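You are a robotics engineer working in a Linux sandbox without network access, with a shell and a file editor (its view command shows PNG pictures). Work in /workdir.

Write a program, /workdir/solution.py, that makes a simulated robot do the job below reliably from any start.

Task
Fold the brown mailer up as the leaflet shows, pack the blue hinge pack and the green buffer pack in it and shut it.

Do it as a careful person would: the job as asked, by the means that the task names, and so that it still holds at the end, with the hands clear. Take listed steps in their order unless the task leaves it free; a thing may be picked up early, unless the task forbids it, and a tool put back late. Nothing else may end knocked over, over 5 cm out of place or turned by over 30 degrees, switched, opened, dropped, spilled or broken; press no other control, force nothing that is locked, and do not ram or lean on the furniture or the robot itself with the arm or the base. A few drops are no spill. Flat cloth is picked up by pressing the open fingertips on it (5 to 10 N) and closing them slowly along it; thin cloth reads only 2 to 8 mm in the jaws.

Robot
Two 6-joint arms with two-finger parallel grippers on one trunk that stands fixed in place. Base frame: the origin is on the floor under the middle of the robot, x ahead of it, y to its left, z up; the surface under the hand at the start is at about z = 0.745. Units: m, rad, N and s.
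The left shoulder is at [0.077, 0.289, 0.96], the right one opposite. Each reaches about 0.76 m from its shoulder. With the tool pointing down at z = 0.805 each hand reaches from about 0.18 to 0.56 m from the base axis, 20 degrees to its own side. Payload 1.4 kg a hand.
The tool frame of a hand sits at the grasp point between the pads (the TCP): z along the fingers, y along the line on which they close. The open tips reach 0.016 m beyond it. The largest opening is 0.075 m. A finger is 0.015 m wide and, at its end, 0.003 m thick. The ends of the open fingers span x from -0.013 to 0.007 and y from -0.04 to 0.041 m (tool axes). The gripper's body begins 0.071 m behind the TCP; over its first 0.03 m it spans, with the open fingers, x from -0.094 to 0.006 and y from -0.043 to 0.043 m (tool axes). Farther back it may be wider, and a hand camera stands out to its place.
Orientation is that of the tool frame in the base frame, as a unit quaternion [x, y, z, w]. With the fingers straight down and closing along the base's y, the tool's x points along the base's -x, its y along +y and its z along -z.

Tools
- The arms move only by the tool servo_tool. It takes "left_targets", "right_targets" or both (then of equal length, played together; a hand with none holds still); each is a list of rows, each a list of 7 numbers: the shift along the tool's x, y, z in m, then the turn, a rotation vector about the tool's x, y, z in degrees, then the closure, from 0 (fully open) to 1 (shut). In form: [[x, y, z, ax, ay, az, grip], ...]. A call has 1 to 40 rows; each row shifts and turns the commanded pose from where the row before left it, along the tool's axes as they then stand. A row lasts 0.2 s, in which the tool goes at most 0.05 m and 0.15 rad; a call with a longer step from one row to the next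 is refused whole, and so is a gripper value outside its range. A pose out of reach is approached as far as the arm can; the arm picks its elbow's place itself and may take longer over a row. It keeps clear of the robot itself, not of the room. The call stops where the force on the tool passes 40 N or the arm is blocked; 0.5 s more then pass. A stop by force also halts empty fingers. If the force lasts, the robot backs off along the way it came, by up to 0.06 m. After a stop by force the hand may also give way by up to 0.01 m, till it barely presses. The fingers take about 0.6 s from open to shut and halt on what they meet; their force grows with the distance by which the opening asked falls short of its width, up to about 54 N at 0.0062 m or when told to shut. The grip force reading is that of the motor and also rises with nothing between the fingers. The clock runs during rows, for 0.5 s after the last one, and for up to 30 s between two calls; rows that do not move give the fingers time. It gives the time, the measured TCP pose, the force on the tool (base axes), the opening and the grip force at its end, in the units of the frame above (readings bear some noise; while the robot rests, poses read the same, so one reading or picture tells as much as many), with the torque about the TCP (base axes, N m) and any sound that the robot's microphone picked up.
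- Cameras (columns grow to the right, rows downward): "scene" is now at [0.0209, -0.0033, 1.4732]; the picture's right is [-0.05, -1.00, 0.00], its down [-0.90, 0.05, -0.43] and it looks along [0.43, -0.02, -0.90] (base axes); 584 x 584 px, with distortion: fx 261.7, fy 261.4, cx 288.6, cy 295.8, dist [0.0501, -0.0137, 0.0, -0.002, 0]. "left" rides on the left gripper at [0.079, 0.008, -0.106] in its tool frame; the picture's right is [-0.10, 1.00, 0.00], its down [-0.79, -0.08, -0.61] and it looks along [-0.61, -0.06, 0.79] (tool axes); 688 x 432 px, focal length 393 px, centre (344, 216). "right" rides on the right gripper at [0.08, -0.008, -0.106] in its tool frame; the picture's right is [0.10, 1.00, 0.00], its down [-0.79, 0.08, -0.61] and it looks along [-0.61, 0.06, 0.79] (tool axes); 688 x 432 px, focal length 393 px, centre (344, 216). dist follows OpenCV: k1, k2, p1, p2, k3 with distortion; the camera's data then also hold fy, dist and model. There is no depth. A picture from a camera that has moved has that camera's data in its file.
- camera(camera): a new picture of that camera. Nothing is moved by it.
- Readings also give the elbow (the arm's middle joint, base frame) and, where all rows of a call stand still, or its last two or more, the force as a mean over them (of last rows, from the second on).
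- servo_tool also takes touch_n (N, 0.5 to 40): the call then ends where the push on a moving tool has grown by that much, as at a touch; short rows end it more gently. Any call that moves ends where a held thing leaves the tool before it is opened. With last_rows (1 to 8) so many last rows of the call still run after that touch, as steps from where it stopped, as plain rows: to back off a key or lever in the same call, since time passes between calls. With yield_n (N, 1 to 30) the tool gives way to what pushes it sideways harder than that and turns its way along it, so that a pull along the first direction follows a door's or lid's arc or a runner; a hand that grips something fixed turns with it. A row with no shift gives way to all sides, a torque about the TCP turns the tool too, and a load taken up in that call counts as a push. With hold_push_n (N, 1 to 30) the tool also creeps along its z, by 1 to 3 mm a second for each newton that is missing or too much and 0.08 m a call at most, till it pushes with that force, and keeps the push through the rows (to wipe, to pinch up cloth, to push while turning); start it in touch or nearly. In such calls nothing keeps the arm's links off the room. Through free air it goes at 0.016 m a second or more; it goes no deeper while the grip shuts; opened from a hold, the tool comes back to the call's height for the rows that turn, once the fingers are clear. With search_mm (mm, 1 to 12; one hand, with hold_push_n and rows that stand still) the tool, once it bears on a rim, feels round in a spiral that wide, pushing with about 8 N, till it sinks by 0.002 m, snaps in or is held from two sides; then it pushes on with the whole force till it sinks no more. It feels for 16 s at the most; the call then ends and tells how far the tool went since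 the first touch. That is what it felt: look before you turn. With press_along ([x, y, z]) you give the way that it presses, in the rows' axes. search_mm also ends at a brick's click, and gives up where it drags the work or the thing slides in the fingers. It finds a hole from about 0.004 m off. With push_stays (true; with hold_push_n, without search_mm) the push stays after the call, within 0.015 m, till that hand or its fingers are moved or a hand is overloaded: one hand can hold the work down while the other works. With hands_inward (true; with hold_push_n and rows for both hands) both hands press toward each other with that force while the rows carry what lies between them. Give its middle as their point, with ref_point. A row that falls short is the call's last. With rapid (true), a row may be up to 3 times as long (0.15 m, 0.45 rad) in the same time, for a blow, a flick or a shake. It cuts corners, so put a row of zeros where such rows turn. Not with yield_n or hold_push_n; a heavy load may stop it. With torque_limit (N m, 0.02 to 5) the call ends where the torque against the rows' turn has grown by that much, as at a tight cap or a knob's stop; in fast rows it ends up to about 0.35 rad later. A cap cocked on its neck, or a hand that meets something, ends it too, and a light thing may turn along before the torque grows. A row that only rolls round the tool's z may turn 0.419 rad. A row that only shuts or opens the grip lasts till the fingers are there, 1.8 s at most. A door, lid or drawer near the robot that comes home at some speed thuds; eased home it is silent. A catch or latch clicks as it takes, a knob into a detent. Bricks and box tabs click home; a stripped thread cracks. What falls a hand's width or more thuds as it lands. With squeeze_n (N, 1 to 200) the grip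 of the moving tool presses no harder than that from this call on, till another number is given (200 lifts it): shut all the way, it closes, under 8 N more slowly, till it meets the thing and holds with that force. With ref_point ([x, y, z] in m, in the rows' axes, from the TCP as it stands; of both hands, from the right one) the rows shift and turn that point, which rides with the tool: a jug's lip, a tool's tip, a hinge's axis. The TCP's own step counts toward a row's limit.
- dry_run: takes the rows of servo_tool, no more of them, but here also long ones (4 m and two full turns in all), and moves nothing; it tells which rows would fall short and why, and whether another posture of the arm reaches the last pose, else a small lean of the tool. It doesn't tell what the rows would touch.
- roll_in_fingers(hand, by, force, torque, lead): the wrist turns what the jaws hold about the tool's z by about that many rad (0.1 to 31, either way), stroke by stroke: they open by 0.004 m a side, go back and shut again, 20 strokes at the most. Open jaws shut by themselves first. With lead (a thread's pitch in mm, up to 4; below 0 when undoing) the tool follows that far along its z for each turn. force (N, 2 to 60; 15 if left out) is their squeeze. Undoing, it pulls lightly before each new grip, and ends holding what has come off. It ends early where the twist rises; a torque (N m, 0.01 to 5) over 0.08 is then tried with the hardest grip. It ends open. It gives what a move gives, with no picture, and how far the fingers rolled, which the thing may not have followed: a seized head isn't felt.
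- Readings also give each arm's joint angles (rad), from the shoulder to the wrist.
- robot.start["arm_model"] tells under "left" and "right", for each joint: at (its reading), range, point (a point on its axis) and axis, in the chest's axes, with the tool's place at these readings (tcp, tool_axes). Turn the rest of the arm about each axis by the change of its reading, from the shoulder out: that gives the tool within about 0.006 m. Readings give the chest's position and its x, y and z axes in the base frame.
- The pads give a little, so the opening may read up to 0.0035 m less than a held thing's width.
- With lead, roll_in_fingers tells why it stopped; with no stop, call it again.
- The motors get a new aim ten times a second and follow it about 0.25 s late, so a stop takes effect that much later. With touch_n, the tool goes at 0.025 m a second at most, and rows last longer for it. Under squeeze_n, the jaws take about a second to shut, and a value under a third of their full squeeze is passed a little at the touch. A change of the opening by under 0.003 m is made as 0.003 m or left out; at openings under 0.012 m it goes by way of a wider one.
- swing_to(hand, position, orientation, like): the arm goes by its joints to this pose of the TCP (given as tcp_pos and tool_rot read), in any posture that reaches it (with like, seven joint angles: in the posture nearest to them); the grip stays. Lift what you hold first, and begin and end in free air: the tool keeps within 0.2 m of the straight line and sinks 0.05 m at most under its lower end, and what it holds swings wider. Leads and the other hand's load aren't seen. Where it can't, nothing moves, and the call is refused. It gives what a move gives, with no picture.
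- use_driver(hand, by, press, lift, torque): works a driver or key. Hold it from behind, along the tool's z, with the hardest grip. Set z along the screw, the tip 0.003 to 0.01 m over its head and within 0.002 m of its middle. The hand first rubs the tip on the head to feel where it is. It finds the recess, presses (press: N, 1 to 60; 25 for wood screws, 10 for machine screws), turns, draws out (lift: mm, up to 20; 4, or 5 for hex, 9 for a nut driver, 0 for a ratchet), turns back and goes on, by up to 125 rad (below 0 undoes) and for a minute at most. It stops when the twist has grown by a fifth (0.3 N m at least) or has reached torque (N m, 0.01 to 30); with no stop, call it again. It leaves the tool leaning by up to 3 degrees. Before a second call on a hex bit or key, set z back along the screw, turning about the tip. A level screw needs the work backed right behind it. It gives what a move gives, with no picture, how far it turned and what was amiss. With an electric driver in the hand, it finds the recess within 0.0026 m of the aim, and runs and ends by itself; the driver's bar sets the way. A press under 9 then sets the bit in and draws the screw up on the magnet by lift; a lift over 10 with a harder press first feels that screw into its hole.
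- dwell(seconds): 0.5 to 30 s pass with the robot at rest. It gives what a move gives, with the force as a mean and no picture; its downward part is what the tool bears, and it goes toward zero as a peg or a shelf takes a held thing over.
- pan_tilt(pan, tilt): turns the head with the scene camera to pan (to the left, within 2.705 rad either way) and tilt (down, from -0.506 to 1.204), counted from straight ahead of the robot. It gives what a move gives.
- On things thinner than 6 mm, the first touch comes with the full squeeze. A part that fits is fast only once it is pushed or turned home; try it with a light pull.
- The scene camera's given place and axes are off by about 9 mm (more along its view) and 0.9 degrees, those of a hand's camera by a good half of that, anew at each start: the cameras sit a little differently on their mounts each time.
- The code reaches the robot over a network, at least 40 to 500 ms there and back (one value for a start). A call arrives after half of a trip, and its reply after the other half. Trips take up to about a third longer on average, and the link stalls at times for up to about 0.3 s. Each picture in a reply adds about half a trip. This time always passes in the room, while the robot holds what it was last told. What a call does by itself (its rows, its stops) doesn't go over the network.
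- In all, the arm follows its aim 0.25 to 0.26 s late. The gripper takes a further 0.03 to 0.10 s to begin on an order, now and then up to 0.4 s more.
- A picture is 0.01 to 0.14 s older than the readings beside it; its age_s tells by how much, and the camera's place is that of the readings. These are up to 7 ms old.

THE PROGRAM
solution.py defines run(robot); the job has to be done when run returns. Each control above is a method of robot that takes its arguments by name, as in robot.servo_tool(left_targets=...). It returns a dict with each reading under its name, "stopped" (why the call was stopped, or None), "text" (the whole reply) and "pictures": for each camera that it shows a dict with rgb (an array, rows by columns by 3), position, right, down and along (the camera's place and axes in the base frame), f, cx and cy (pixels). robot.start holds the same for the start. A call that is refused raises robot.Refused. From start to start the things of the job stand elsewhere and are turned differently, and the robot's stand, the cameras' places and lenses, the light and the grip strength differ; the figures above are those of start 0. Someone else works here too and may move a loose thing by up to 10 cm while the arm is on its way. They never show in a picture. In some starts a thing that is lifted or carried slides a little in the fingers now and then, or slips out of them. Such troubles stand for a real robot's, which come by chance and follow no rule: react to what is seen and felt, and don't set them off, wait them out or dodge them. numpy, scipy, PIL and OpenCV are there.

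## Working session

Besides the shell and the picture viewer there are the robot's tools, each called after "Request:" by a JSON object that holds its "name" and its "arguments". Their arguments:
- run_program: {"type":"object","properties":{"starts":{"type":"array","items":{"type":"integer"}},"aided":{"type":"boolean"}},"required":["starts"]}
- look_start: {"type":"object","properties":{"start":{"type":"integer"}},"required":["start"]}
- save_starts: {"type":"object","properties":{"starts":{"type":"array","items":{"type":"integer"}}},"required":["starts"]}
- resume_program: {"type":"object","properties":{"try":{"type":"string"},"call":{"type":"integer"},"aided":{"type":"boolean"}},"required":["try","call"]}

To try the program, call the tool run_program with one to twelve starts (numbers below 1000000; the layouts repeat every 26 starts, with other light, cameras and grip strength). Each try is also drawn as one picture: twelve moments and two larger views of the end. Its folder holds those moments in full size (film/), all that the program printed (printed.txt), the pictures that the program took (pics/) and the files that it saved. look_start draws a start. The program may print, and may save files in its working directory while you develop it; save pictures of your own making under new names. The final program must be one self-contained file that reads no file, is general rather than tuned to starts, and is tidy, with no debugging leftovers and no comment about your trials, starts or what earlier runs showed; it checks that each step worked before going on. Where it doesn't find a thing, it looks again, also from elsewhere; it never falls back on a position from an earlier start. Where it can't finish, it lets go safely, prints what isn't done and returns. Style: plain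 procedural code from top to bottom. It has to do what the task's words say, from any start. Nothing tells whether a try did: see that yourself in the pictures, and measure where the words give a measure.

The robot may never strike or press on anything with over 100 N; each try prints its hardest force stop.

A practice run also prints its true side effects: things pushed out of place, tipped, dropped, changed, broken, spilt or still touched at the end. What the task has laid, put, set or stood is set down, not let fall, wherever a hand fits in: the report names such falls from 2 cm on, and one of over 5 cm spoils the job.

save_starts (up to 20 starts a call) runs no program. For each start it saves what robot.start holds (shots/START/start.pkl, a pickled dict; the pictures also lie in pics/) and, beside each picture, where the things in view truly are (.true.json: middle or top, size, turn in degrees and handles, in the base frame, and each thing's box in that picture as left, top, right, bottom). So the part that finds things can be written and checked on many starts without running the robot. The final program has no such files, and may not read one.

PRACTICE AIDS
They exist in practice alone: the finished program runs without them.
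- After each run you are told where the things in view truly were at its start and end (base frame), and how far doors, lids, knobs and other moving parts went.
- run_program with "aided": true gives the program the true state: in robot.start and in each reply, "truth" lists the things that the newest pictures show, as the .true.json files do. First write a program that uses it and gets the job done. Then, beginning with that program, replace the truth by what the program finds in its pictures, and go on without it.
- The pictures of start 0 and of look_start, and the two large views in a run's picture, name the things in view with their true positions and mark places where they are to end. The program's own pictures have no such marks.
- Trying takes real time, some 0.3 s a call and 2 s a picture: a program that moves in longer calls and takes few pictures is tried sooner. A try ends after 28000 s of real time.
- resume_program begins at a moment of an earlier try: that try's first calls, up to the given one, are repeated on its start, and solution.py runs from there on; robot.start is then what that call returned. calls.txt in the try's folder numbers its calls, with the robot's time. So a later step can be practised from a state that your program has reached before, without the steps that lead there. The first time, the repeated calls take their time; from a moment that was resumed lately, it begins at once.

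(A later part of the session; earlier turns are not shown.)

```bash
cd /workdir; ls; wc -l src/*.py; cat src/a_base.py
```

```text
dev
pics
runs
shots
solution.py
src
start0
  365 src/a_base.py
  359 src/b_see.py
   45 src/c_packs_see.py
  380 src/d_walls.py
  106 src/e_packs.py
  212 src/f_lid.py
 1467 total
"""Folds the brown mailer, packs the hinge pack and the buffer pack in it and shuts it.

Lengths are in mm, forces in N and angles in degrees; only joint angles are in rad. A hand's
position is the middle between its fingertips, in the mailer's frame: x from the middle of its floor
towards the lid, y to the left, z up from the table. All poses are written for the left hand and are
mirrored for the right one.
"""
import re
from types import SimpleNamespace

import cv2
import numpy as np
from scipy.optimize import least_squares
from scipy.spatial.transform import Rotation

HANDS = ('left', 'right')
SIDE = {'left': 1, 'right': -1}
OTHER = {'left': 'right', 'right': 'left'}
TABLE = 745.0       # height of the table
TIP = 16.0          # how far the fingertips reach beyond the TCP
OPEN = 75.0         # widest opening of the jaws
TRUNK = 180.0       # no part of a hand may come nearer to the robot than this x
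DOWN = np.diag([-1.0, 1.0, -1.0])

# The six joints that move, and how they follow their commands.
JOINTS = [0, 1, 3, 4, 5, 6]
MID_POSTURE = np.array([0.7, 0.9, 1.5, 0.8, 1.5, 0.3])
LAG = np.radians([0.36, 0.75, 0.48, 0.35, 0.37, 0.33])
SAG = np.radians([0, 0.1, 0.03, 0, 0, 0])
PLAY = np.radians([0.15, 0, 0, 0, 0, 0])
STIFFNESS = np.array([80, 80, 80, 10, 10, 10]) * 1000.0     # N mm / rad

# Width, length and height of each pack, and the colour channel that stands out in it.
PACKS = {'blue hinge pack': ((55, 95, 21), 2), 'green buffer pack': ((50, 75, 19), 1)}

# What is known at present: the robot, its last reply, the arms, the mailer and the scene camera.
S = SimpleNamespace()


# ---------------------------------------------------------------------------------------- geometry

def vec(*values):
    return np.array(values, float)


def sin(angle):
    return np.sin(np.radians(angle))


def cos(angle):
    return np.cos(np.radians(angle))


def rotation(vector):
    """The matrix of a rotation vector."""
    return cv2.Rodrigues(np.radians(np.asarray(vector, float)))[0]


def rotation_vector(matrix):
    return np.degrees(Rotation.from_matrix(matrix).as_rotvec())


def rot_x(angle):
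    return rotation([angle, 0, 0])


def rot_y(angle):
    return rotation([0, angle, 0])


def rot_z(angle):
    return rotation([0, 0, angle])


def pointing(azimuth, lean, turn=0):
    """Tool axes: fingers down, turned about the vertical, then leant to point towards an azimuth."""
    return rot_z(azimuth) @ rot_y(-lean) @ rot_z(turn - azimuth) @ DOWN


def require(condition, trouble):
    if not condition:
        raise RuntimeError(trouble)


# --------------------------------------------------------------------------------------- the blank

def blank_panels():
    """For each panel of the flat blank: its parent, a point and the axis of its crease, its outline."""
    def both_sides(half):
        return half + [(x, -y) for x, y in half[::-1]]

    tuck = [(263, 93), (303, 93), (315, 89), (322, 81), (324, 72)]
    ear = [(70, 105), (70, 161), (74, 165), (117, 165), (130, 142), (132, 105)]
    wing = [(136, 97), (146, 122), (160, 136), (175, 146), (187, 152), (200, 155), (238, 155),
            (256, 99), (256, 97)]
    panels = {
        'floor': (None, (0, 0), (0, 0), both_sides([(-66.5, 108), (66.5, 108)])),
        'front': ('floor', (-66.5, 0), (0, 1), both_sides([(-134, 105), (-66.5, 105)])),
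        'back': ('floor', (66.5, 0), (0, -1), both_sides([(66.5, 105), (135, 105)])),
        'lid': ('back', (135, 0), (0, -1), both_sides([(135, 97), (263, 97)])),
        'tuck': ('lid', (263, 0), (0, -1), both_sides(tuck)),
    }
    for side, sign in SIDE.items():
        for name, parent, outline in (
                ('front ear', 'front', [(-x, y) for x, y in ear]),
                ('back ear', 'back', ear),
                ('outer', 'floor', [(-68, 108), (-68, 176), (68, 176), (68, 108)]),
                ('top', f'{side} outer', [(-64, 176), (-64, 183), (64, 183), (64, 176)]),
                ('inner', f'{side} top', [(-64, 183), (-61.5, 248), (61.5, 248), (64, 183)]),
                ('wing', 'lid', wing)):
            panels[f'{side} {name}'] = (parent, (0, sign * outline[0][1]), (sign, 0),
                                        [(x, sign * y) for x, y in outline])
    return panels


def sample_outlines(panels):
    """The panels' sides as half planes, and points along them with their panel and outward normal."""
    sides, samples = [], []
    for index, (_, _, _, outline) in enumerate(panels.values()):
        corners = np.array(outline, float)
        runs = np.roll(corners, -1, axis=0) - corners
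        lengths = np.linalg.norm(runs, axis=1)
        normals = runs[:, ::-1] * [1, -1] / lengths[:, None]
        normals *= np.sign(np.sum(normals * (corners - corners.mean(0)), axis=1))[:, None]
        sides.append((normals, np.sum(normals * corners, axis=1)))
        for corner, run, count, normal in zip(corners, runs, (lengths / 5).astype(int), normals):
            samples += [(index, *(corner + run * (k + 0.5) / count), 0, *normal, 0) for k in range(count)]
    samples = np.array(samples)
    return sides, samples[:, 0].astype(int), samples[:, 1:4], samples[:, 4:7]


PANELS = blank_panels()
PANEL_SIDES, EDGE_PANEL, EDGE_POINT, EDGE_NORMAL = sample_outlines(PANELS)


def flat_blank(x, y, z, yaw):
    """A mailer's state: its place on the table and the angle of each crease."""
    return dict(dict.fromkeys(PANELS, 0.0), x=x, y=y, z=z, yaw=yaw)


def frame_of(box):
    return rot_z(box['yaw']), vec(box['x'], box['y'], box['z'])


def panel_frames(box):
    """The rotations and shifts that take the flat panels to their places in the base frame."""
    axes, origin = frame_of(box)
    frames = {None: (axes, origin + [0, 0, 1.5])}
    for name, (parent, point, axis, _) in PANELS.items():
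        axes, origin = frames[parent]
        fold, point = rotation(vec(*axis, 0) * box[name]), vec(*point, 0)
        frames[name] = (axes @ fold, axes @ (point - fold @ point) + origin)
    return np.array([frames[n][0] for n in PANELS]), np.array([frames[n][1] for n in PANELS])


def note_shift(hand, x, y=0, yaw=0):
    """Takes note that a hand has moved the mailer by this much."""
    shift = rot_z(S.box['yaw']) @ vec(x, SIDE[hand] * y, 0)
    S.box['x'] += shift[0]
    S.box['y'] += shift[1]
    S.box['yaw'] += SIDE[hand] * yaw


# ---------------------------------------------------------------------------------------- the arms

def set_up(robot):
    S.robot, S.reply, S.heard = robot, robot.start, ''
    S.box = flat_blank(380, 20, TABLE, 0)
    S.scene, S.tones = None, {}
    S.arm = {}
    for hand in HANDS:
        model = {key: np.array(value) for key, value in robot.start['arm_model'][hand].items()
                 if key in ('axis', 'point', 'at', 'range', 'tcp', 'tool_axes')}
        axes = model['axis'][JOINTS]
        S.arm[hand] = SimpleNamespace(
            axes=axes / np.linalg.norm(axes, axis=1)[:, None], points=model['point'][JOINTS] * 1000,
            home=model['at'][JOINTS], limits=model['range'][JOINTS] + [0.03, -0.03],
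            tcp=model['tcp'] * 1000, tool=Rotation.from_matrix(model['tool_axes'].T).as_matrix(),
            chest=np.array(robot.start['chest position']) * 1000, errors=np.zeros(18), mount=None,
            gap=min(OPEN, opening(hand)))
        take_measured_pose(hand)


def forward(hand, joints):
    """Position, axes and Jacobian of a hand in the base frame."""
    arm = S.arm[hand]
    axes, origin, points, directions = np.eye(3), arm.chest, [], []
    for axis, point, change in zip(arm.axes, arm.points, joints - arm.home):
        points.append(axes @ point + origin)
        directions.append(axes @ axis)
        turn = rotation(axis * np.degrees(change))
        axes, origin = axes @ turn, axes @ (point - turn @ point) + origin
    tool = axes @ arm.tool
    position = axes @ arm.tcp + origin + TIP * tool[:, 2]
    return position, tool, np.hstack([np.cross(directions, position - np.array(points)), directions]).T


def joint_errors(errors, joints):
    """What the joints truly have beyond their readings: an offset and a slope for each."""
    return np.radians(errors[:6] + errors[6:12] * (joints - MID_POSTURE))


def pose_at(hand, joints):
    """A hand's true pose at these readings, in its (mirrored) mailer's frame."""
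    position, tool, _ = forward(hand, joints + joint_errors(S.arm[hand].errors, joints))
    axes, origin = frame_of(S.box)
    mirror = np.diag([1, SIDE[hand], 1])
    return mirror @ axes.T @ (position - origin), mirror @ axes.T @ tool @ mirror


def joints_for(hand, position, tool, joints):
    """The readings, near the given ones, at which a hand comes nearest to a pose."""
    arm = S.arm[hand]
    axes, origin = frame_of(S.box)
    mirror = np.diag([1, SIDE[hand], 1])
    position, tool = origin + axes @ mirror @ position, axes @ mirror @ tool @ mirror
    low, high = arm.limits.T
    joints = np.clip(joints, low, high)
    for _ in range(40):
        at, at_axes, jacobian = forward(hand, joints + joint_errors(arm.errors, joints))
        miss = np.r_[position - at, 40 * np.radians(rotation_vector(tool @ at_axes.T))]
        jacobian[3:] *= 40
        for _ in range(3):
            step = np.linalg.solve(jacobian.T @ jacobian + 20 * np.eye(6), jacobian.T @ miss)
            jacobian[:, ((joints <= low) & (step < 0)) | ((joints >= high) & (step > 0))] = 0
        size = np.abs(step).max()
        joints = np.clip(joints + step * 0.2 / max(size, 0.2), low, high)
        if size < 1e-4:
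            break
    return joints


def read_joints(hand):
    return np.array(S.reply[f'{hand}_joint angles'])[JOINTS]


def settled_joints(hand):
    """The readings less the play that the last movement has taken up."""
    return read_joints(hand) - PLAY * S.arm[hand].way


def opening(hand):
    return S.reply[f'{hand}_opening'] * 1000


def where(hand):
    return pose_at(hand, settled_joints(hand))[0]


def take_measured_pose(hand):
    """Follows the robot where it has made the measured pose the commanded one."""
    arm = S.arm[hand]
    arm.joints = arm.pressed = read_joints(hand)
    arm.way, arm.push = np.zeros(6), np.zeros(3)
    arm.command = forward(hand, arm.joints)[:2]


def at(position=None, tool=None, gap=None, push=(0, 0, 0)):
    """A waypoint: pose, opening and the force to press with. What is None stays as it was."""
    position = None if position is None else np.array(position, float)
    return SimpleNamespace(position=position, tool=tool, gap=gap, push=np.array(push, float))


def moved(point, x=0, y=0, z=0):
    return at(point.position + [x, y, z], point.tool, point.gap, point.push)


def pressing(point, force):
    """The same waypoint, bearing down with a force."""
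    return at(point.position, point.tool, point.gap, (0, 0, -force))


def aim(hand):
    """The waypoint that a hand was last sent to."""
    arm = S.arm[hand]
    return at(*pose_at(hand, arm.joints), arm.gap, arm.push)


def rows_to(hand, joints, gap, push, stretch):
    """Rows that bring a hand to rest at these joints, allowing for its friction and softness."""
    arm = S.arm[hand]
    force = frame_of(S.box)[0] @ (push * [1, SIDE[hand], 1])
    pressed = joints + forward(hand, joints)[2][:3].T @ force / STIFFNESS
    arm.way = np.clip(arm.way + (pressed - arm.pressed) / np.radians(0.15), -1, 1)
    (start, start_axes), (end, end_axes, _) = arm.command, forward(hand, pressed + LAG * arm.way - SAG)
    shift = (end - TIP * end_axes[:, 2]) - (start - TIP * start_axes[:, 2])
    turn = rotation_vector(start_axes.T @ end_axes)
    count = 1 + int(max(np.linalg.norm(shift) / 49, np.linalg.norm(turn) / 8.4) / stretch)
    arm.joints, arm.pressed, arm.gap, arm.push, arm.command = joints, pressed, gap, push, (end, end_axes)
    return [np.r_[(start_axes @ rotation(turn * k / count)).T @ shift / count / 1000, turn / count,
                  np.clip(1 - gap / OPEN, 0, 1)].tolist() for k in range(count)]


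def plan(hand, way, step, turn, stretch=1):
    """The rows for straight moves through waypoints, and the waypoint that each row leads to."""
    rows, legs = [], []
    for leg, end in enumerate(way):
        start = aim(hand)
        shift, twist = end.position - start.position, rotation_vector(start.tool.T @ end.tool)
        count = 1 + int(0.999 * max(np.linalg.norm(shift) / step, np.linalg.norm(twist) / turn,
                                    np.linalg.norm(end.push - start.push) / 4))
        for share in np.arange(1, count + 1) / count:
            joints = joints_for(hand, start.position + shift * share, start.tool @ rotation(twist * share),
                                S.arm[hand].joints)
            rows += rows_to(hand, joints, start.gap + (end.gap - start.gap) * share,
                            start.push + (end.push - start.push) * share, stretch)
        legs += [leg] * (len(rows) - len(legs))
    return rows, legs


def play(hand, rows, **options):
    """Sends rows to the robot; returns the index of the row that was stopped, or None."""
    for first in range(0, len(rows), 40):
        S.reply = S.robot.servo_tool(**{f'{hand}_targets': rows[first:first + 40]}, **options)
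        S.heard += ' '.join(re.findall(r'heard: (.*)', S.reply['text']))
        if S.reply['stopped']:
            row = re.search(r'row (\d+)', S.reply['stopped'])
            return min(first + (int(row[1]) if row else 1), len(rows)) - 1
    if 'out of reach' in S.reply['text']:
        take_measured_pose(hand)
    return None


def go(hand, *way, step=22, turn=5, **options):
    """Leads a hand through waypoints, by at most `step` mm and `turn` degrees a row.

    A stop relaxes both arms, so the other hand then takes up its hold again before this one goes on.
    """
    last, filled = aim(hand), []
    for point in way:
        last = at(**{key: getattr(last, key) if value is None else value for key, value in vars(point).items()})
        filled.append(last)
    for _ in range(3):
        rows, legs = plan(hand, filled, step, turn, 3 if options.get('rapid') else 1)
        stopped = play(hand, rows, **options)
        if stopped is None:
            return
        filled, other = filled[legs[stopped]:], OTHER[hand]
        hold = aim(other)
        for each in HANDS:
            take_measured_pose(each)
        if play(other, plan(other, [hold], 4, 2)[0]) is not None:
            for each in HANDS:
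                take_measured_pose(each)
    raise RuntimeError(f'the {hand} hand is blocked')


def wait(seconds):
    S.reply = S.robot.dwell(seconds=seconds)


def park(hand):
    """Takes a hand out to its own side, clear of the mailer and of the scene camera's view of it."""
    axes, origin = frame_of(S.box)
    mirror = np.diag([1, SIDE[hand], 1])
    place = vec(290, SIDE[hand] * 400, 930)
    go(hand, at(mirror @ axes.T @ (place - origin), mirror @ axes.T @ DOWN @ mirror, OPEN))


def pinch(hand):
    """Shuts the jaws; tells whether there is card between them."""
    go(hand, at(gap=0))
    return opening(hand) > 1
```

```bash
cd /workdir; cat src/d_walls.py
```

```text
# ------------------------------------------------------------------------------ holding and lifting

def bear_on(hand, x, y, tool, gap, force):
    """Holds flat card down with the fingertips."""
    go(hand, at((x, y, 130), tool, gap), at((x, y, 14)))
    go(hand, at((x, y, 3)), pressing(at((x, y, 3)), force), step=4)


def brace(hand):
    bear_on(hand, 0, 42, pointing(-90, 30, -90), 52.5, 14)


def lift_off(hand, x=0, y=10, z=130):
    """Eases a hand off what it bears on, takes it away by this much and parks it."""
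    position = where(hand)
    go(hand, at(position), at(position + [x, y, z]))
    park(hand)


def flick(hand, edge, width, gap, top):
    """Bends up a flat flap: one fingertip is drawn onto its edge and whipped up, which hooks it."""
    tool = pointing(-90, 20)

    def fingertip(inward, z):
        return at(vec(edge[0], edge[1] - inward, z) - tool[:, 1] * gap / 2, tool, gap)

    def on_arc(angle):
        return fingertip(width - (width - 11) * cos(angle), 2 + (width - 11) * sin(angle))

    for _ in range(8):
        go(hand, fingertip(-4, max(50, where(hand)[2] - 40)), fingertip(-4, 12))
        go(hand, fingertip(-4, 1), pressing(fingertip(-4, 1), 2.5), step=4)
        table = min(8, where(hand)[2] - fingertip(0, 0).position[2])
        go(hand, pressing(fingertip(-2, table), 2), pressing(fingertip(25, table), 1.5), step=4)
        wait(1)
        go(hand, fingertip(width - (width - 25) * cos(45), table + width * sin(45)), step=100, rapid=True)
        wait(0.5)
        if where(hand)[1] - aim(hand).position[1] > 6.5:
            break
        go(hand, fingertip(-15, 45), fingertip(-15, 70))
    go(hand, on_arc(55), on_arc(65), on_arc(top), step=10)
    wait(2)
    go(hand, on_arc(60), on_arc(45), fingertip(-15, 55), fingertip(-25, 75))


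# ------------------------------------------------------------------------- the front and back walls

FRONT, BACK = -1, 1

# Corners of the hand camera and of the gripper's body, in the tool's axes.
BULK = np.array([(96, y, z) for y in (-20, 20) for z in (-116, -146)]
                + [(x, y, -83) for x in (6, -94) for y in (-45, 45)])


def on_ear(end, wall, ear, up, out, slant=20, gap=None):
    """The jaws round the ear of an end wall, so far up the wall and out along the ear."""
    upward = vec(end * cos(wall), 0, sin(wall))
    outward = vec(-end * sin(wall) * sin(ear), cos(ear), cos(wall) * sin(ear))
    z, x = -outward * cos(slant) - upward * sin(slant), outward * sin(slant) - upward * cos(slant)
    return at(vec(end * 66.5, 105, 1.5) + upward * up + outward * out, np.column_stack([x, np.cross(z, x), z]), gap)


def by_back_ear(wall, ear, clearance, x=0):
    """The back wall held by its ear, with the mailer lifted as far as the gripper's bulk needs."""
    point = on_ear(BACK, wall, ear, 45, 38)
    return moved(point, x=x, z=max(0, clearance - (BULK @ point.tool.T + point.position)[:, 2].min()))


def on_front_wall(angle, up, gap=None):
    return on_ear(FRONT, angle, 0, up, -135, 90, gap)


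def bend_up_back_ear(hand):
    """Lifts the flat blank's back ear, and by it draws the blank in far enough to swing the lid up."""
    bear_on(OTHER[hand], 20, 30, pointing(-90, 30), 0, 14)
    flick(hand, (95, 165), 60, OPEN, 84)
    lift_off(OTHER[hand])
    S.box[f'{hand} back ear'] = 34
    shift = 320 - S.box['x']
    if shift < -20:
        go(hand, on_ear(BACK, 0, 35, 42, 85, 0, 28), on_ear(BACK, 0, 35, 42, 38, 0))
        require(pinch(hand), 'the back ear is not in the jaws')
        go(hand, moved(aim(hand), x=shift), step=12)
        note_shift(hand, shift)
        go(hand, at(gap=28), on_ear(BACK, 0, 35, 42, 90, 0))


def raise_back_wall(hand):
    """Overbends the back wall by its ear, then swings it back so that the front comes off the table."""
    wall, ear = S.box['back'], S.box[f'{hand} back ear']
    go(hand, on_ear(BACK, wall, ear, 45, 85, gap=28), on_ear(BACK, wall, ear, 45, 38))
    require(pinch(hand), 'the back ear is not in the jaws')
    shift = 420 - S.box['x']
    swing = ((20, 33, 10, 0), (45, 25, 20, 0), (70, 15, 25, 0), (90, 5, 25, shift / 3),
             (110, 0, 20, shift * 2 / 3), (130, -8, 22, shift), (148, -18, 22, shift))
    go(hand, *(by_back_ear(*pose) for pose in swing if pose[0] > wall), step=10, turn=4)
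    note_shift(hand, shift)
    S.box.update({'back': 77, 'lid': 1, f'{hand} back ear': 8})
    require(opening(hand) > 1, 'the back ear has slipped out of the jaws')
    wait(28)
    swing = ((130, -8, 22), (110, 0, 20), (90, 5, 20), (75, 12, 15), (58, 20, 10))
    go(hand, *(by_back_ear(*pose) for pose in swing), step=10, turn=4)
    note_shift(hand, 12, -4, 3.3)


def raise_front_wall(hand):
    """Takes the front wall while the other hand keeps it off the table, and folds it up."""
    other = OTHER[hand]
    around = on_front_wall(47, 34, OPEN)
    go(hand, moved(around, x=-45, z=110))
    for _ in range(3):
        go(hand, moved(around, x=-45, z=12))
        go(hand, moved(around, z=8), step=8)
        if pinch(hand):
            break
        go(hand, at(gap=OPEN), moved(around, x=-45, z=12))
        go(other, moved(aim(other), z=5), step=4)
    require(opening(hand) < 10, 'the front wall is not in the jaws')
    go(other, by_back_ear(74, 16, 6), step=10, turn=3)
    held = aim(other)
    go(other, at(gap=22))
    go(other, at(held.position - 70 * held.tool[:, 2] + [0, 0, 10]))
    park(other)
    shift, turn, way = 408 - S.box['x'], -S.box['yaw'] * SIDE[hand], []
    for angle, share in ((60, 0), (75, 0.3), (90, 0.7), (105, 1)):
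        point = on_front_wall(angle, 30)
        way.append(at(rot_z(share * turn) @ point.position + [share * shift, 0, 2], rot_z(share * turn) @ point.tool))
    go(hand, *way, step=10, turn=4)
    note_shift(hand, shift, 0, turn)
    go(hand, on_front_wall(85, 30), on_front_wall(58, 30), step=10, turn=4)
    go(hand, at(gap=22))
    go(hand, on_front_wall(58, 120))


def raise_end_walls():
    hand = S.lead
    ear = f'{hand} back ear'
    survey({'back': 0}, {'back': 40}, {'back': 75})
    if S.box['back'] < 20:
        bend_up_back_ear(hand)
        survey({ear: 34}, {ear: 0})
        require(S.box[ear] > 15, 'the back ear has not stayed up')
        S.box['back'] = 0
    raise_back_wall(hand)
    raise_front_wall(OTHER[hand])
    survey({'front': 50}, {'front': 0})
    require(S.box['front'] > 25 and S.box['back'] > 55, 'an end wall has not stayed up')


def crease_front_wall():
    """Pushes the front wall far over, so that it stays nearly upright."""
    hand, tool = OTHER[S.lead], pointing(0, 20, -90)

    def behind_wall(angle, up=50, force=0):
        return at((-66.5 - up * cos(angle) - 4.5 * sin(angle), -40, 1.5 + up * sin(angle) - 4.5 * cos(angle)),
                  tool, 0, vec(sin(angle), 0, cos(angle)) * force)

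    survey()
    bear_on(OTHER[hand], 0, 205, pointing(-90, 30), 0, 22)
    go(hand, at((-135, -40, 100), tool, 0), at((-130, -40, 45)))
    go(hand, *(behind_wall(angle, force=angle / 45) for angle in (30, 45, 60, 80, 100, 120, 135, 146)), step=10)
    wait(10)
    go(hand, behind_wall(130), behind_wall(110, 55), behind_wall(80, 60), at((-100, -40, 120)))
    park(hand)
    lift_off(OTHER[hand])
    survey({'front': 79}, {'front': 50})
    require(S.box['front'] > 65, 'the front wall has not stayed up')


# ---------------------------------------------------------------------------------------- the ears

def behind_ear(end, wall, ear, up, out, tool=None):
    """The shut fingertips against the outer face of an ear."""
    share = np.interp(ear, (50, 110), (0, 1))
    if tool is None:
        tool = pointing(-85 + 10 * share, 50, -20 - 25 * share) if end == FRONT else pointing(-90 + 30 * share, 50, 45 * share)
    outside = vec(end * sin(wall) * cos(ear), sin(ear), -cos(wall) * cos(ear))
    return at(on_ear(end, wall, ear, up, out).position + 4.5 * outside, tool, 0)


def push_in_ear(hand, end, wall):
    """Folds an ear in, pushing low on it so that its wall is not bent."""
    start = behind_ear(end, wall, -20, 18, 56)
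    go(hand, moved(start, y=70, z=90), moved(start, y=35, z=10), start)
    swing = ((0, 18, 50), (20, 18, 47), (40, 20, 45), (60, 22, 45), (80, 23, 45), (100, 23, 45), (120, 23, 45), (135, 23, 45))
    go(hand, *(behind_ear(end, wall, *pose) for pose in swing), step=12)
    wait(3)
    back = [behind_ear(end, wall, ear, 23, 45) for ear in (120, 95, 65)]
    go(hand, *back, moved(back[-1], y=50, z=40), step=15)
    go(hand, moved(aim(hand), y=20, z=60))


def overbend_ear(hand, end):
    """Folds an ear further in, once its wall is held upright by the other side."""
    tool = pointing(-90, 30, -95) if end == FRONT else pointing(-42, 40, -90)
    swing = [behind_ear(end, 88, ear, 40, 46, tool) for ear in (35, 55, 75, 95, 115, 135, 158)]
    go(hand, moved(swing[0], y=20, z=70), swing[0])
    go(hand, *swing[1:], step=12)
    wait(8)
    go(hand, *swing[5:1:-1], moved(swing[2], y=25, z=70), step=15)


def fold_ears(hand):
    survey()
    brace(OTHER[hand])
    push_in_ear(hand, FRONT, 78)
    push_in_ear(hand, BACK, S.box['back'])
    park(hand)
    lift_off(OTHER[hand])
    S.box[f'{hand} front ear'] = 70
    survey({f'{hand} back ear': 72}, {f'{hand} back ear': 10})
    require(S.box['back'] > 60, 'the back wall has fallen')
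    require(S.box[f'{hand} back ear'] > 50, f'the {hand} back ear has not stayed in')


# ----------------------------------------------------------------------------------- the side walls

def across(y, z, lean, gap, pitch=28, x=-14):
    """The jaws closing across a side wall, leant outwards and pitched to keep clear of the lid."""
    return at((x, y, z), rot_x(-lean) @ pointing(0, pitch), gap)


def spanning(inner, outer):
    """The jaws with their two fingertips at these (y, z)."""
    (y, z), span = (vec(*inner) + outer) / 2, vec(*outer) - inner
    return across(y, z, -np.degrees(np.arctan2(span[1], span[0])), np.linalg.norm(span))


def outer_tip_at(y, z, lean, gap):
    return across(y - gap / 2 * cos(lean), z + gap / 2 * sin(lean), lean, gap, pitch=25)


def inner_tip_at(y, z, lean, gap):
    return across(y + gap / 2 * cos(lean), z - gap / 2 * sin(lean), lean, gap)


def on_strip(outer, bend, along, under=0):
    """The (y, z) of a point on the side strip, so far beyond the top of its outer wall."""
    return (108 + 68 * cos(outer) + along * cos(outer + bend) + under * sin(outer + bend),
            1.5 + 68 * sin(outer) + along * sin(outer + bend) - under * cos(outer + bend))


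def by_strip(outer, bend, along=42, gap=0):
    return across(*on_strip(outer, bend, along), 90 - outer - bend, gap, pitch=25)


def on_inner_wall(drop, along):
    """The (y, z) of a point on the inner wall as it turns down from the top of the outer one."""
    return 101 - along * cos(drop) - 1.5 * sin(drop), 69.5 - along * sin(drop) + 1.5 * cos(drop)


def lift_strip(hand):
    """Gets a side strip off the table and creases it, so that it stays raised."""
    for _ in range(3):
        flick(hand, (0, 248), 72, 30, 75)
        go(hand, outer_tip_at(275, 50, 45, 60), outer_tip_at(266, 4, 55, 60), outer_tip_at(222, 4, 55, 60), step=12)
        if pinch(hand):
            break
        go(hand, at(gap=52), outer_tip_at(275, 50, 45, 60))
    require(opening(hand) > 1, f'the {hand} side strip cannot be lifted')
    go(hand, *(by_strip(*pose) for pose in ((15, 28), (30, 20), (45, 15), (60, 12), (80, 10))), step=12, turn=4)
    wait(5)
    go(hand, by_strip(60, 12), by_strip(40, 12), step=12, turn=4)
    go(hand, at(gap=30))
    go(hand, by_strip(40, 10, 95, 30), inner_tip_at(270, 90, 48, 0))


def stand_up_strip(hand):
    """Pushes the strip up from below till one finger is behind the outer wall and one over the rest."""
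    go(hand, inner_tip_at(270, 50, 52, 0), inner_tip_at(262, 18, 52, 0), inner_tip_at(235, 25, 54, 0),
       inner_tip_at(*on_strip(20, 15, 37, 3), 56, 0))
    go(hand, inner_tip_at(*on_strip(40, 20, 37, 3), 58, 20), inner_tip_at(*on_strip(60, 22, 37, 3), 60, 45),
       inner_tip_at(*on_strip(80, 25, 37, 3), 62, 62), spanning((86, 99), (116, 45)), spanning((71, 83), (111, 42)),
       step=10, turn=4)


def crease_strip(hand):
    go(hand, spanning((67, 72), (111, 39)), spanning((66, 62), (111, 36)), spanning((68, 52), (111, 32)), step=10, turn=4)
    wait(10)


def roll_in_strip(hand):
    """Rolls the inner wall down over the ears, then pinches the double wall and slides it into its slots."""
    roll = ((32, 50, 111, 25), (45, 56, 111, 18), (60, 56, 111, 15), (72, 56, 111, 14), (80, 56, 109.5, 12))
    go(hand, *(spanning(on_inner_wall(drop, along), outer) for drop, along, *outer in roll), across(103, 14, 0, 10),
       step=8, turn=3)
    S.heard = ''
    for _ in range(3):
        go(hand, at(gap=0), squeeze_n=200)
        wait(1)
        go(hand, across(104.5, 28, 0, 0), step=4, turn=2)
        go(hand, at(gap=0), squeeze_n=18)
        go(hand, *(pressing(across(104.5, 22 - force / 3, 0, 0), force) for force in (8, 16, 20)), step=4)
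        wait(2)
        go(hand, at(where(hand)), step=4)
        if 'click' in S.heard:
            break
        go(hand, at(gap=16), across(104.5, 24, 0, 16), step=4)
    go(hand, at(gap=24), squeeze_n=200)
    lift_off(hand, -10, 0, 100)


def clamp_ears(hand):
    """Holds the mailer down and its end walls upright by the ears of the side that is still open."""
    go(hand, at((0, 200, 170), pointing(-90, 20, 45), OPEN), at((0, 92, 100), pointing(-90, 50, 90)))
    go(hand, at((0, 92, 76)), pressing(at((0, 92, 73)), 5), step=4)
    go(hand, pressing(at((0, 92, 72)), 12), pressing(at((0, 92, 68), gap=24), 20), step=0.7)


def unclamp_ears(hand):
    position = where(hand)
    go(hand, at(position), at(position + [0, 10, 40]), at((0, 200, 170), pointing(-90, 20, 45)))
    park(hand)


def grip_side_wall(hand, force=0, x=-14):
    """Holds the tray by a finished side wall, bearing down with a force."""
    go(hand, across(104.5, 130, 0, 30, x=x), across(104.5, 45, 0, 30, x=x))
    require(pinch(hand), f'the {hand} side wall is not in the jaws')
    go(hand, pressing(aim(hand), force), step=4)


def free_side_wall(hand):
    go(hand, at(where(hand)))
    go(hand, at(gap=30))
    lift_off(hand, -20, 0, 100)


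def survey_side(hand):
    """Looks at a side strip; tells whether it is locked in."""
    names = [f'{hand} {part}' for part in ('outer', 'top', 'inner')]
    survey(*(dict(zip(names, angles)) for angles in ((90, 90, 90), (70, 60, 70), (50, 45, 60), (35, 10, 10), (1, 1, 1))))
    return S.box[names[0]] > 82


def fold_side_wall(order):
    """Rolls the first or the second side strip up over its ears and locks it into the floor."""
    hand = S.lead if order == 'first' else OTHER[S.lead]
    other = OTHER[hand]
    if not survey_side(hand):
        flat = S.box[f'{hand} outer'] < 20
        if order == 'first':
            brace(other)
        else:
            grip_side_wall(other, 14)
        if flat and order == 'second':
            overbend_ear(hand, FRONT)
            overbend_ear(hand, BACK)
        if flat:
            lift_strip(hand)
        stand_up_strip(hand)
        if order == 'first':
            lift_off(other)
            clamp_ears(other)
        crease_strip(hand)
        if order == 'first':
            unclamp_ears(other)
        roll_in_strip(hand)
        if order == 'second':
            free_side_wall(other)
        S.box.update({'front': 88, 'back': 88, f'{hand} front ear': 90, f'{hand} back ear': 90})
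        require(survey_side(hand), f'the {hand} side wall has not locked')
    go(hand, at((0, 103, 130), pointing(0, 22, -90), 0), at((0, 103, 85)))
    go(hand, at((0, 103, 73)), pressing(at((0, 103, 72)), 22), step=4)
    wait(2)
    go(hand, at((0, 103, 72)), at((0, 103, 130)))
    require(survey_side(hand), f'the {hand} side wall has not locked')


def centre_mailer():
    """Slides the tray by a side wall to where both hands reach all round it."""
    hand = S.lead
    survey()
    grip_side_wall(hand)
    S.box.update(x=420, y=0, yaw=0)
    go(hand, across(104.5, 45, 0, 0), step=12, turn=3)
    free_side_wall(hand)
    survey()
    require(np.hypot(S.box['x'] - 420, S.box['y']) < 20 and abs(S.box['yaw']) < 8, 'the tray has not come along')
```

```bash
cd /workdir; cat src/e_packs.py src/f_lid.py; cat dev/x2.py
```

```text
# ---------------------------------------------------------------------------------------- the packs

def to_mailer(hand, x, y, bearing):
    """A place on the table and a bearing, from the base frame to a hand's mailer frame."""
    axes, origin = frame_of(S.box)
    return axes.T @ (vec(x, y, S.box['z']) - origin) * [1, SIDE[hand], 1], (bearing - S.box['yaw']) * SIDE[hand]


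def reaches(hand, point):
    """Whether a hand can take a pose."""
    joints = joints_for(hand, point.position, point.tool, S.arm[hand].home)
    position, tool = pose_at(hand, joints)
    return np.linalg.norm(position - point.position) < 2 and np.linalg.norm(rotation_vector(tool @ point.tool.T)) < 2


def plan_grasp(hand, place, pitch):
    """A pitched grasp across a pack's width that keeps the hand's camera off the robot, or None."""
    x, y, bearing = place
    bearing = (bearing + 90) % 180 - 90
    for heading in (bearing, bearing - np.copysign(180, bearing)):
        middle, azimuth = to_mailer(hand, x, y, heading)
        grasp = at(middle + [0, 0, 7], pointing(azimuth, pitch, azimuth), OPEN)
        camera = x - (96 * cos(pitch) + 162 * sin(pitch)) * cos(heading) - 20 * abs(sin(heading))
        if camera > TRUNK and abs(heading) < 120 and reaches(hand, grasp) and reaches(hand, moved(grasp, z=100)):
            return grasp
    return None


def search_pack(name):
    """Looks for a pack with the scene camera, and failing that with the hand cameras."""
    found = find_pack(survey(), name)
    for hand in HANDS:
        for x, y in ((330, 330), (470, 330), (400, 450), (400, 180)):
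            if found is None:
                go(hand, at(to_mailer(hand, x, SIDE[hand] * y, 0)[0] + [0, 0, 220], pointing(0, 0), OPEN))
                found = find_pack(look(hand), name)
        park(hand)
    require(found, f'the {name} is not to be seen')
    return found


def place_in_tray(view, name):
    """The middle of a pack's colour within the tray, in the mailer's frame, or None."""
    pixels = np.argwhere(pack_colour(view, name))[:, ::-1]
    if len(pixels) == 0:
        return None
    axes, origin = frame_of(S.box)
    points = (on_level(view, pixels, 20) - origin) @ axes
    points = points[(np.abs(points[:, :2]) < (75, 100)).all(1)]
    return np.percentile(points, (5, 95), axis=0).mean(0) if len(points) > 80 else None


def look_closely(hand, name, place):
    """A pack's place as the hand's camera sees it from just above; the pack may have been moved."""
    for _ in range(3):
        upright = plan_grasp(hand, place, 0)
        require(upright, f'the {name} lies out of reach')
        hover = at(upright.position + upright.tool @ [30, 0, -78], upright.tool, OPEN)
        go(hand, moved(hover, z=50), hover)
        before, place = place, find_pack(look(hand), name)
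        require(place, f'the {name} is not where it was')
        if np.hypot(place[0] - before[0], place[1] - before[1]) < 15:
            break
    return place


def require_held(hand, name):
    require(abs(opening(hand) - PACKS[name][0][0]) < 6, f'the {name} is not in the jaws')


def take_pack(hand, name, grasp):
    require(grasp, f'the {name} lies out of reach')
    go(hand, moved(grasp, z=70), moved(grasp, z=30))
    go(hand, grasp, step=10)
    go(hand, at(gap=0), squeeze_n=12)
    require_held(hand, name)


def pack(name, y):
    """Lays a pack lengthwise in the tray, this far to the left of its middle.

    The hand is pitched so that it clears the upright lid. A pack that cannot be taken so is first slid to a better place.
    """
    if place_in_tray(survey(), name) is not None:
        return
    place = search_pack(name)
    hand = 'left' if place[1] > S.box['y'] else 'right'
    place = look_closely(hand, name, place)
    if plan_grasp(hand, place, 28) is None:
        take_pack(hand, name, plan_grasp(hand, place, 0))
        place = (400, SIDE[hand] * np.clip(abs(place[1]), 280, 380), 0)
        go(hand, at(to_mailer(hand, *place)[0] + [0, 0, 7], pointing(0, 0)), step=12)
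        go(hand, at(gap=OPEN), squeeze_n=200)
        go(hand, moved(aim(hand), z=80))
        place = look_closely(hand, name, place)
    take_pack(hand, name, plan_grasp(hand, place, 28))
    over = at((4, SIDE[hand] * y, 105), pointing(0, 28))
    go(hand, moved(aim(hand), z=100), over)
    require_held(hand, name)
    spot = 2 * over.position[:2] - where(hand)[:2]
    go(hand, at((*spot, 35)))
    go(hand, at((*spot, 9)), step=5)
    go(hand, at(gap=opening(hand) + 10), squeeze_n=200)
    go(hand, moved(aim(hand), x=-19, z=120))
    require(place_in_tray(survey(), name) is not None, f'the {name} is not in the tray')

# ------------------------------------------------------------------------------------------ the lid

def on_lid(lid, point):
    """A point on the lid at this angle, given from the middle of its hinge with the lid upright."""
    return vec(66.5, 0, 70) + rot_y(-lid) @ point


def on_tuck(lid, tuck, y, along, outside=0):
    return on_lid(lid, vec(0, y, 128) + rot_y(-tuck) @ vec(outside, 0, along))


def by_tuck(lid, tuck, y=66, gap=None):
    """The jaws round the tuck flap, from the side."""
    return at(on_tuck(lid, tuck, y, 32), rot_y(-lid - tuck) @ pointing(-90, 75, -90), gap)


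def by_wing(wing, along=32, gap=None):
    return at(on_lid(0, vec(-along * sin(wing), 97 + along * cos(wing), 72)), pointing(wing - 90, 62, wing - 90), gap)


def behind_wing(wing, gap=40):
    """One fingertip against the outer face of a wing, the other one behind the lid."""
    point = vec(-34 * sin(wing) + 2 * cos(wing) + gap / 2, 97 + 34 * cos(wing) + 2 * sin(wing), 58)
    return at(on_lid(0, point), pointing(-90, 74, -90), gap)


def squeezing_wing(wing):
    """The jaws closing a wing towards the lid."""
    gap = 36 * sin(wing) + 5
    return at(on_lid(0, vec(1.5 - gap / 2, 97 + 36 * cos(wing), 58)), pointing(-90, 74, -90), gap)


def behind_lid(lid, force=0):
    return at(on_lid(lid, vec(5, 30, 100)), pointing(-104, 56, -104), 0, rot_y(-lid) @ [-force, 0, 0])


def front_tip_on_tuck(lid, tuck, pitch):
    tool = pointing(0, pitch, -90)
    return at(on_tuck(lid, tuck, 22, 36, 1.5) + 29 * tool[:, 1], tool, 58)


def astride(lid, tuck, force):
    """One fingertip on the tuck flap and one on the lid, so that the jaws set the angle between them."""
    front, back = on_tuck(lid, tuck, 22, 36, 1.5), on_lid(lid, vec(1.5, 22, 96))
    span = back - front
    return at((front + back) / 2, pointing(0, np.degrees(np.arctan2(span[2], span[0])), -90), np.linalg.norm(span),
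              (force, 0, -force / 3))


def back_tip_on_lid(lid, pitch, gap, force):
    tool = pointing(0, pitch, -90)
    return pressing(at(on_lid(lid, vec(1.5, 22, 96)) - tool[:, 1] * gap / 2, tool, gap), force)


def steady(hand, x=-30):
    """Holds the tray down by the top of a side wall, whose outer edge nests between the fingertips."""
    for y in (106, 102, 110):
        top = across(y, 71, 30, 5, pitch=20, x=x)
        go(hand, moved(top, y=45, z=70), moved(top, z=15))
        go(hand, moved(top, z=3), pressing(top, 7), step=4)
        if where(hand)[2] > 57:
            go(hand, pressing(top, 25))
        if where(hand)[2] > 50:
            return
        go(hand, at(where(hand)), at(where(hand) + [0, 20, 90]))
    raise RuntimeError(f'the {hand} hand slips off the side wall')


def fold_tuck(hand):
    survey()
    grip_side_wall(OTHER[hand], 18, -36)
    tuck = S.box['tuck']
    go(hand, by_tuck(0, tuck, 170, 45), by_tuck(0, tuck))
    require(pinch(hand), 'the tuck flap is not in the jaws')
    go(hand, *(by_tuck(-angle / 7, angle) for angle in range(20, 141, 20) if angle > tuck), step=12)
    wait(10)
    go(hand, by_tuck(-10, 115), by_tuck(-3, 95), by_tuck(3, 78), step=12)
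    go(hand, at(gap=37))
    go(hand, by_tuck(0, 78, 170))
    park(hand)
    free_side_wall(OTHER[hand])
    survey({'tuck': 75}, {'tuck': 45}, {'tuck': 10})
    require(S.box['tuck'] > 55, 'the tuck flap has not stayed bent')


def fold_wing(hand):
    """Bends a wing of the lid in, then squeezes it right over so that it stays square."""
    name = f'{hand} wing'
    survey()
    steady(OTHER[hand])
    if S.box[name] < 30:
        go(hand, by_wing(0, 110, 45), by_wing(0))
        require(pinch(hand), f'the {name} is not in the jaws')
        go(hand, *(by_wing(angle) for angle in (20, 40, 60, 82)), step=12)
        wait(8)
        go(hand, by_wing(62), by_wing(45), step=12)
        go(hand, at(gap=30))
        go(hand, by_wing(40, 105))
    start = behind_wing(20)
    go(hand, moved(start, -20, 70, 10), moved(start, y=40), moved(start, y=5))
    go(hand, *(behind_wing(angle) for angle in (40, 60, 80, 100, 120)), step=10)
    go(hand, *(squeezing_wing(angle) for angle in (130, 140, 162)), step=8)
    wait(10)
    go(hand, squeezing_wing(135), behind_wing(110, 44), behind_wing(80, 46), step=10)
    go(hand, moved(behind_wing(80, 46), y=80, z=20))
    park(hand)
    lift_off(OTHER[hand], 0, 50, 60)
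    survey({name: 88}, {name: 45}, {name: 10})
    require(S.box[name] > 80, f'the {name} has not stayed in')


def measure_lid(hand):
    """Looks at the lid from the side; from above, a half-open lid has the outline of a shut one."""
    survey(*({'lid': angle} for angle in (1, 20, 35, 89)))
    go(hand, at((0, 240, 160), pointing(-90, 15, -90), OPEN))
    S.box = likeliest(look(hand), [dict(S.box, lid=angle) for angle in range(91, -10, -2)])
    park(hand)
    return S.box['lid']


def tip_lid(hand):
    """Pushes the lid over till its wings are in the tray, so that it stays half shut."""
    survey(*({'lid': angle} for angle in (1, 20, 35)))
    steady(OTHER[hand], 15)
    start = behind_lid(-8)
    go(hand, moved(start, 10, 130, 20), moved(start, y=60), start)
    go(hand, *(behind_lid(angle, 3) for angle in (10, 25, 40, 55, 66)), step=10)
    wait(10)
    go(hand, behind_lid(55), behind_lid(35), moved(behind_lid(35), y=90, z=50))
    park(hand)
    lift_off(OTHER[hand], 0, 50, 60)
    require(measure_lid(OTHER[hand]) > 25, 'the lid has not stayed tipped')


def shut_lid(hand):
    """Bends the tuck flap under, leads it down behind the front wall and presses the lid home."""
    survey()
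    steady(OTHER[hand], -5)
    start = front_tip_on_tuck(20, 75, 18)
    go(hand, at(start.position + [-20, 60, 40], pointing(0, 30, -90), start.gap), moved(start, z=20))
    go(hand, *(front_tip_on_tuck(lid, 78, pitch) for lid, pitch in ((30, 15), (40, 12), (48, 10))), step=8)
    go(hand, astride(50, 90, 1), astride(50, 105, 2.5), astride(52, 122, 3.5), step=6, turn=4)
    go(hand, astride(62, 120, 3.5), astride(69, 116, 3), step=6, turn=3)
    go(hand, back_tip_on_lid(72, 35, 48, 4), back_tip_on_lid(76, 18, 55, 4), back_tip_on_lid(80, 0, 58, 4), step=6, turn=4)
    go(hand, back_tip_on_lid(90, 0, 58, 4), back_tip_on_lid(91, 0, 58, 10), step=5)
    wait(25)
    go(hand, back_tip_on_lid(90, 0, 58, 0), back_tip_on_lid(80, 0, 58, 0), step=4)
    lift_off(hand, 0, 0, 90)
    lift_off(OTHER[hand], 0, 50, 60)
    require(measure_lid(OTHER[hand]) > 84, 'the lid has not stayed shut')


# ------------------------------------------------------------------------------------------ the job

STEPS = [
    ('finding the mailer', calibrate),
    ('raising the front and back walls', raise_end_walls),
    ('creasing the front wall', crease_front_wall),
    ('folding in the left ears', fold_ears, 'left'),
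    ('folding in the right ears', fold_ears, 'right'),
    ('locking the first side wall', fold_side_wall, 'first'),
    ('locking the second side wall', fold_side_wall, 'second'),
    ('centring the tray', centre_mailer),
    ('packing the blue hinge pack', pack, 'blue hinge pack', 36),
    ('packing the green buffer pack', pack, 'green buffer pack', -38),
    ('folding the tuck flap', fold_tuck, 'left'),
    ('folding in the left wing', fold_wing, 'left'),
    ('folding in the right wing', fold_wing, 'right'),
    ('tipping the lid', tip_lid, 'right'),
    ('shutting the lid', shut_lid, 'right'),
]


def let_go():
    """Sets down a pack, eases both hands, opens them a little, backs them out and parks them."""
    for hand in HANDS:
        if S.arm[hand].gap == 0 and opening(hand) > 40:
            held = aim(hand)
            if play(hand, plan(hand, [moved(held, z=8 - held.position[2])], 5, 5)[0], touch_n=8) is not None:
                take_measured_pose(hand)
        go(hand, at(where(hand)), step=8)
        go(hand, at(gap=min(OPEN, opening(hand) + 20)), squeeze_n=200)
    for hand in HANDS:
        held = aim(hand)
        if held.position[2] < 170 or abs(held.position[1]) < 200:
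            go(hand, at(held.position - 60 * held.tool[:, 2] + [0, 0, 10]), step=12)
            go(hand, moved(aim(hand), y=20, z=max(0, 130 - aim(hand).position[2])))
        park(hand)


def attempt(step, *arguments):
    """Runs a step, up to three times; returns what kept it from being done, or None."""
    for _ in range(3):
        try:
            return step(*arguments)
        except (RuntimeError, S.robot.Refused) as trouble:
            reason = str(trouble)
        try:
            let_go()
        except (RuntimeError, S.robot.Refused):
            break
    return reason


def run(robot):
    set_up(robot)
    for index, (_, *step) in enumerate(STEPS):
        trouble = attempt(*step)
        if trouble:
            print(f'Not done, because {trouble}:', ', '.join(name for name, *_ in STEPS[index:]))
            return

def pack(name, y):
    place = search_pack(name); hand='right'
    place = look_closely(hand, name, place)
    if plan_grasp(hand, place, 28) is None:
        take_pack(hand, name, plan_grasp(hand, place, 0))
        place = (400, SIDE[hand] * np.clip(abs(place[1]), 280, 380), 0)
        go(hand, at(to_mailer(hand, *place)[0] + [0, 0, 7], pointing(0, 0)), step=12)
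        go(hand, at(gap=OPEN), squeeze_n=200)
        go(hand, moved(aim(hand), z=80))
        place = look_closely(hand, name, place)
    take_pack(hand, name, plan_grasp(hand, place, 28)); look(hand); log(D.things[name], S.reply[hand+'_finger_force'])
    for z in (10,10,20,30,30):
        go(hand, moved(aim(hand), z=z)); look(hand); log(D.things[name], S.reply[hand+'_finger_force'])
    for k in range(3):
        wait(2); log(D.things[name])
    raise KeyboardInterrupt
_ALL[9]=(_ALL[9][0],pack,*_ALL[9][2:])
```

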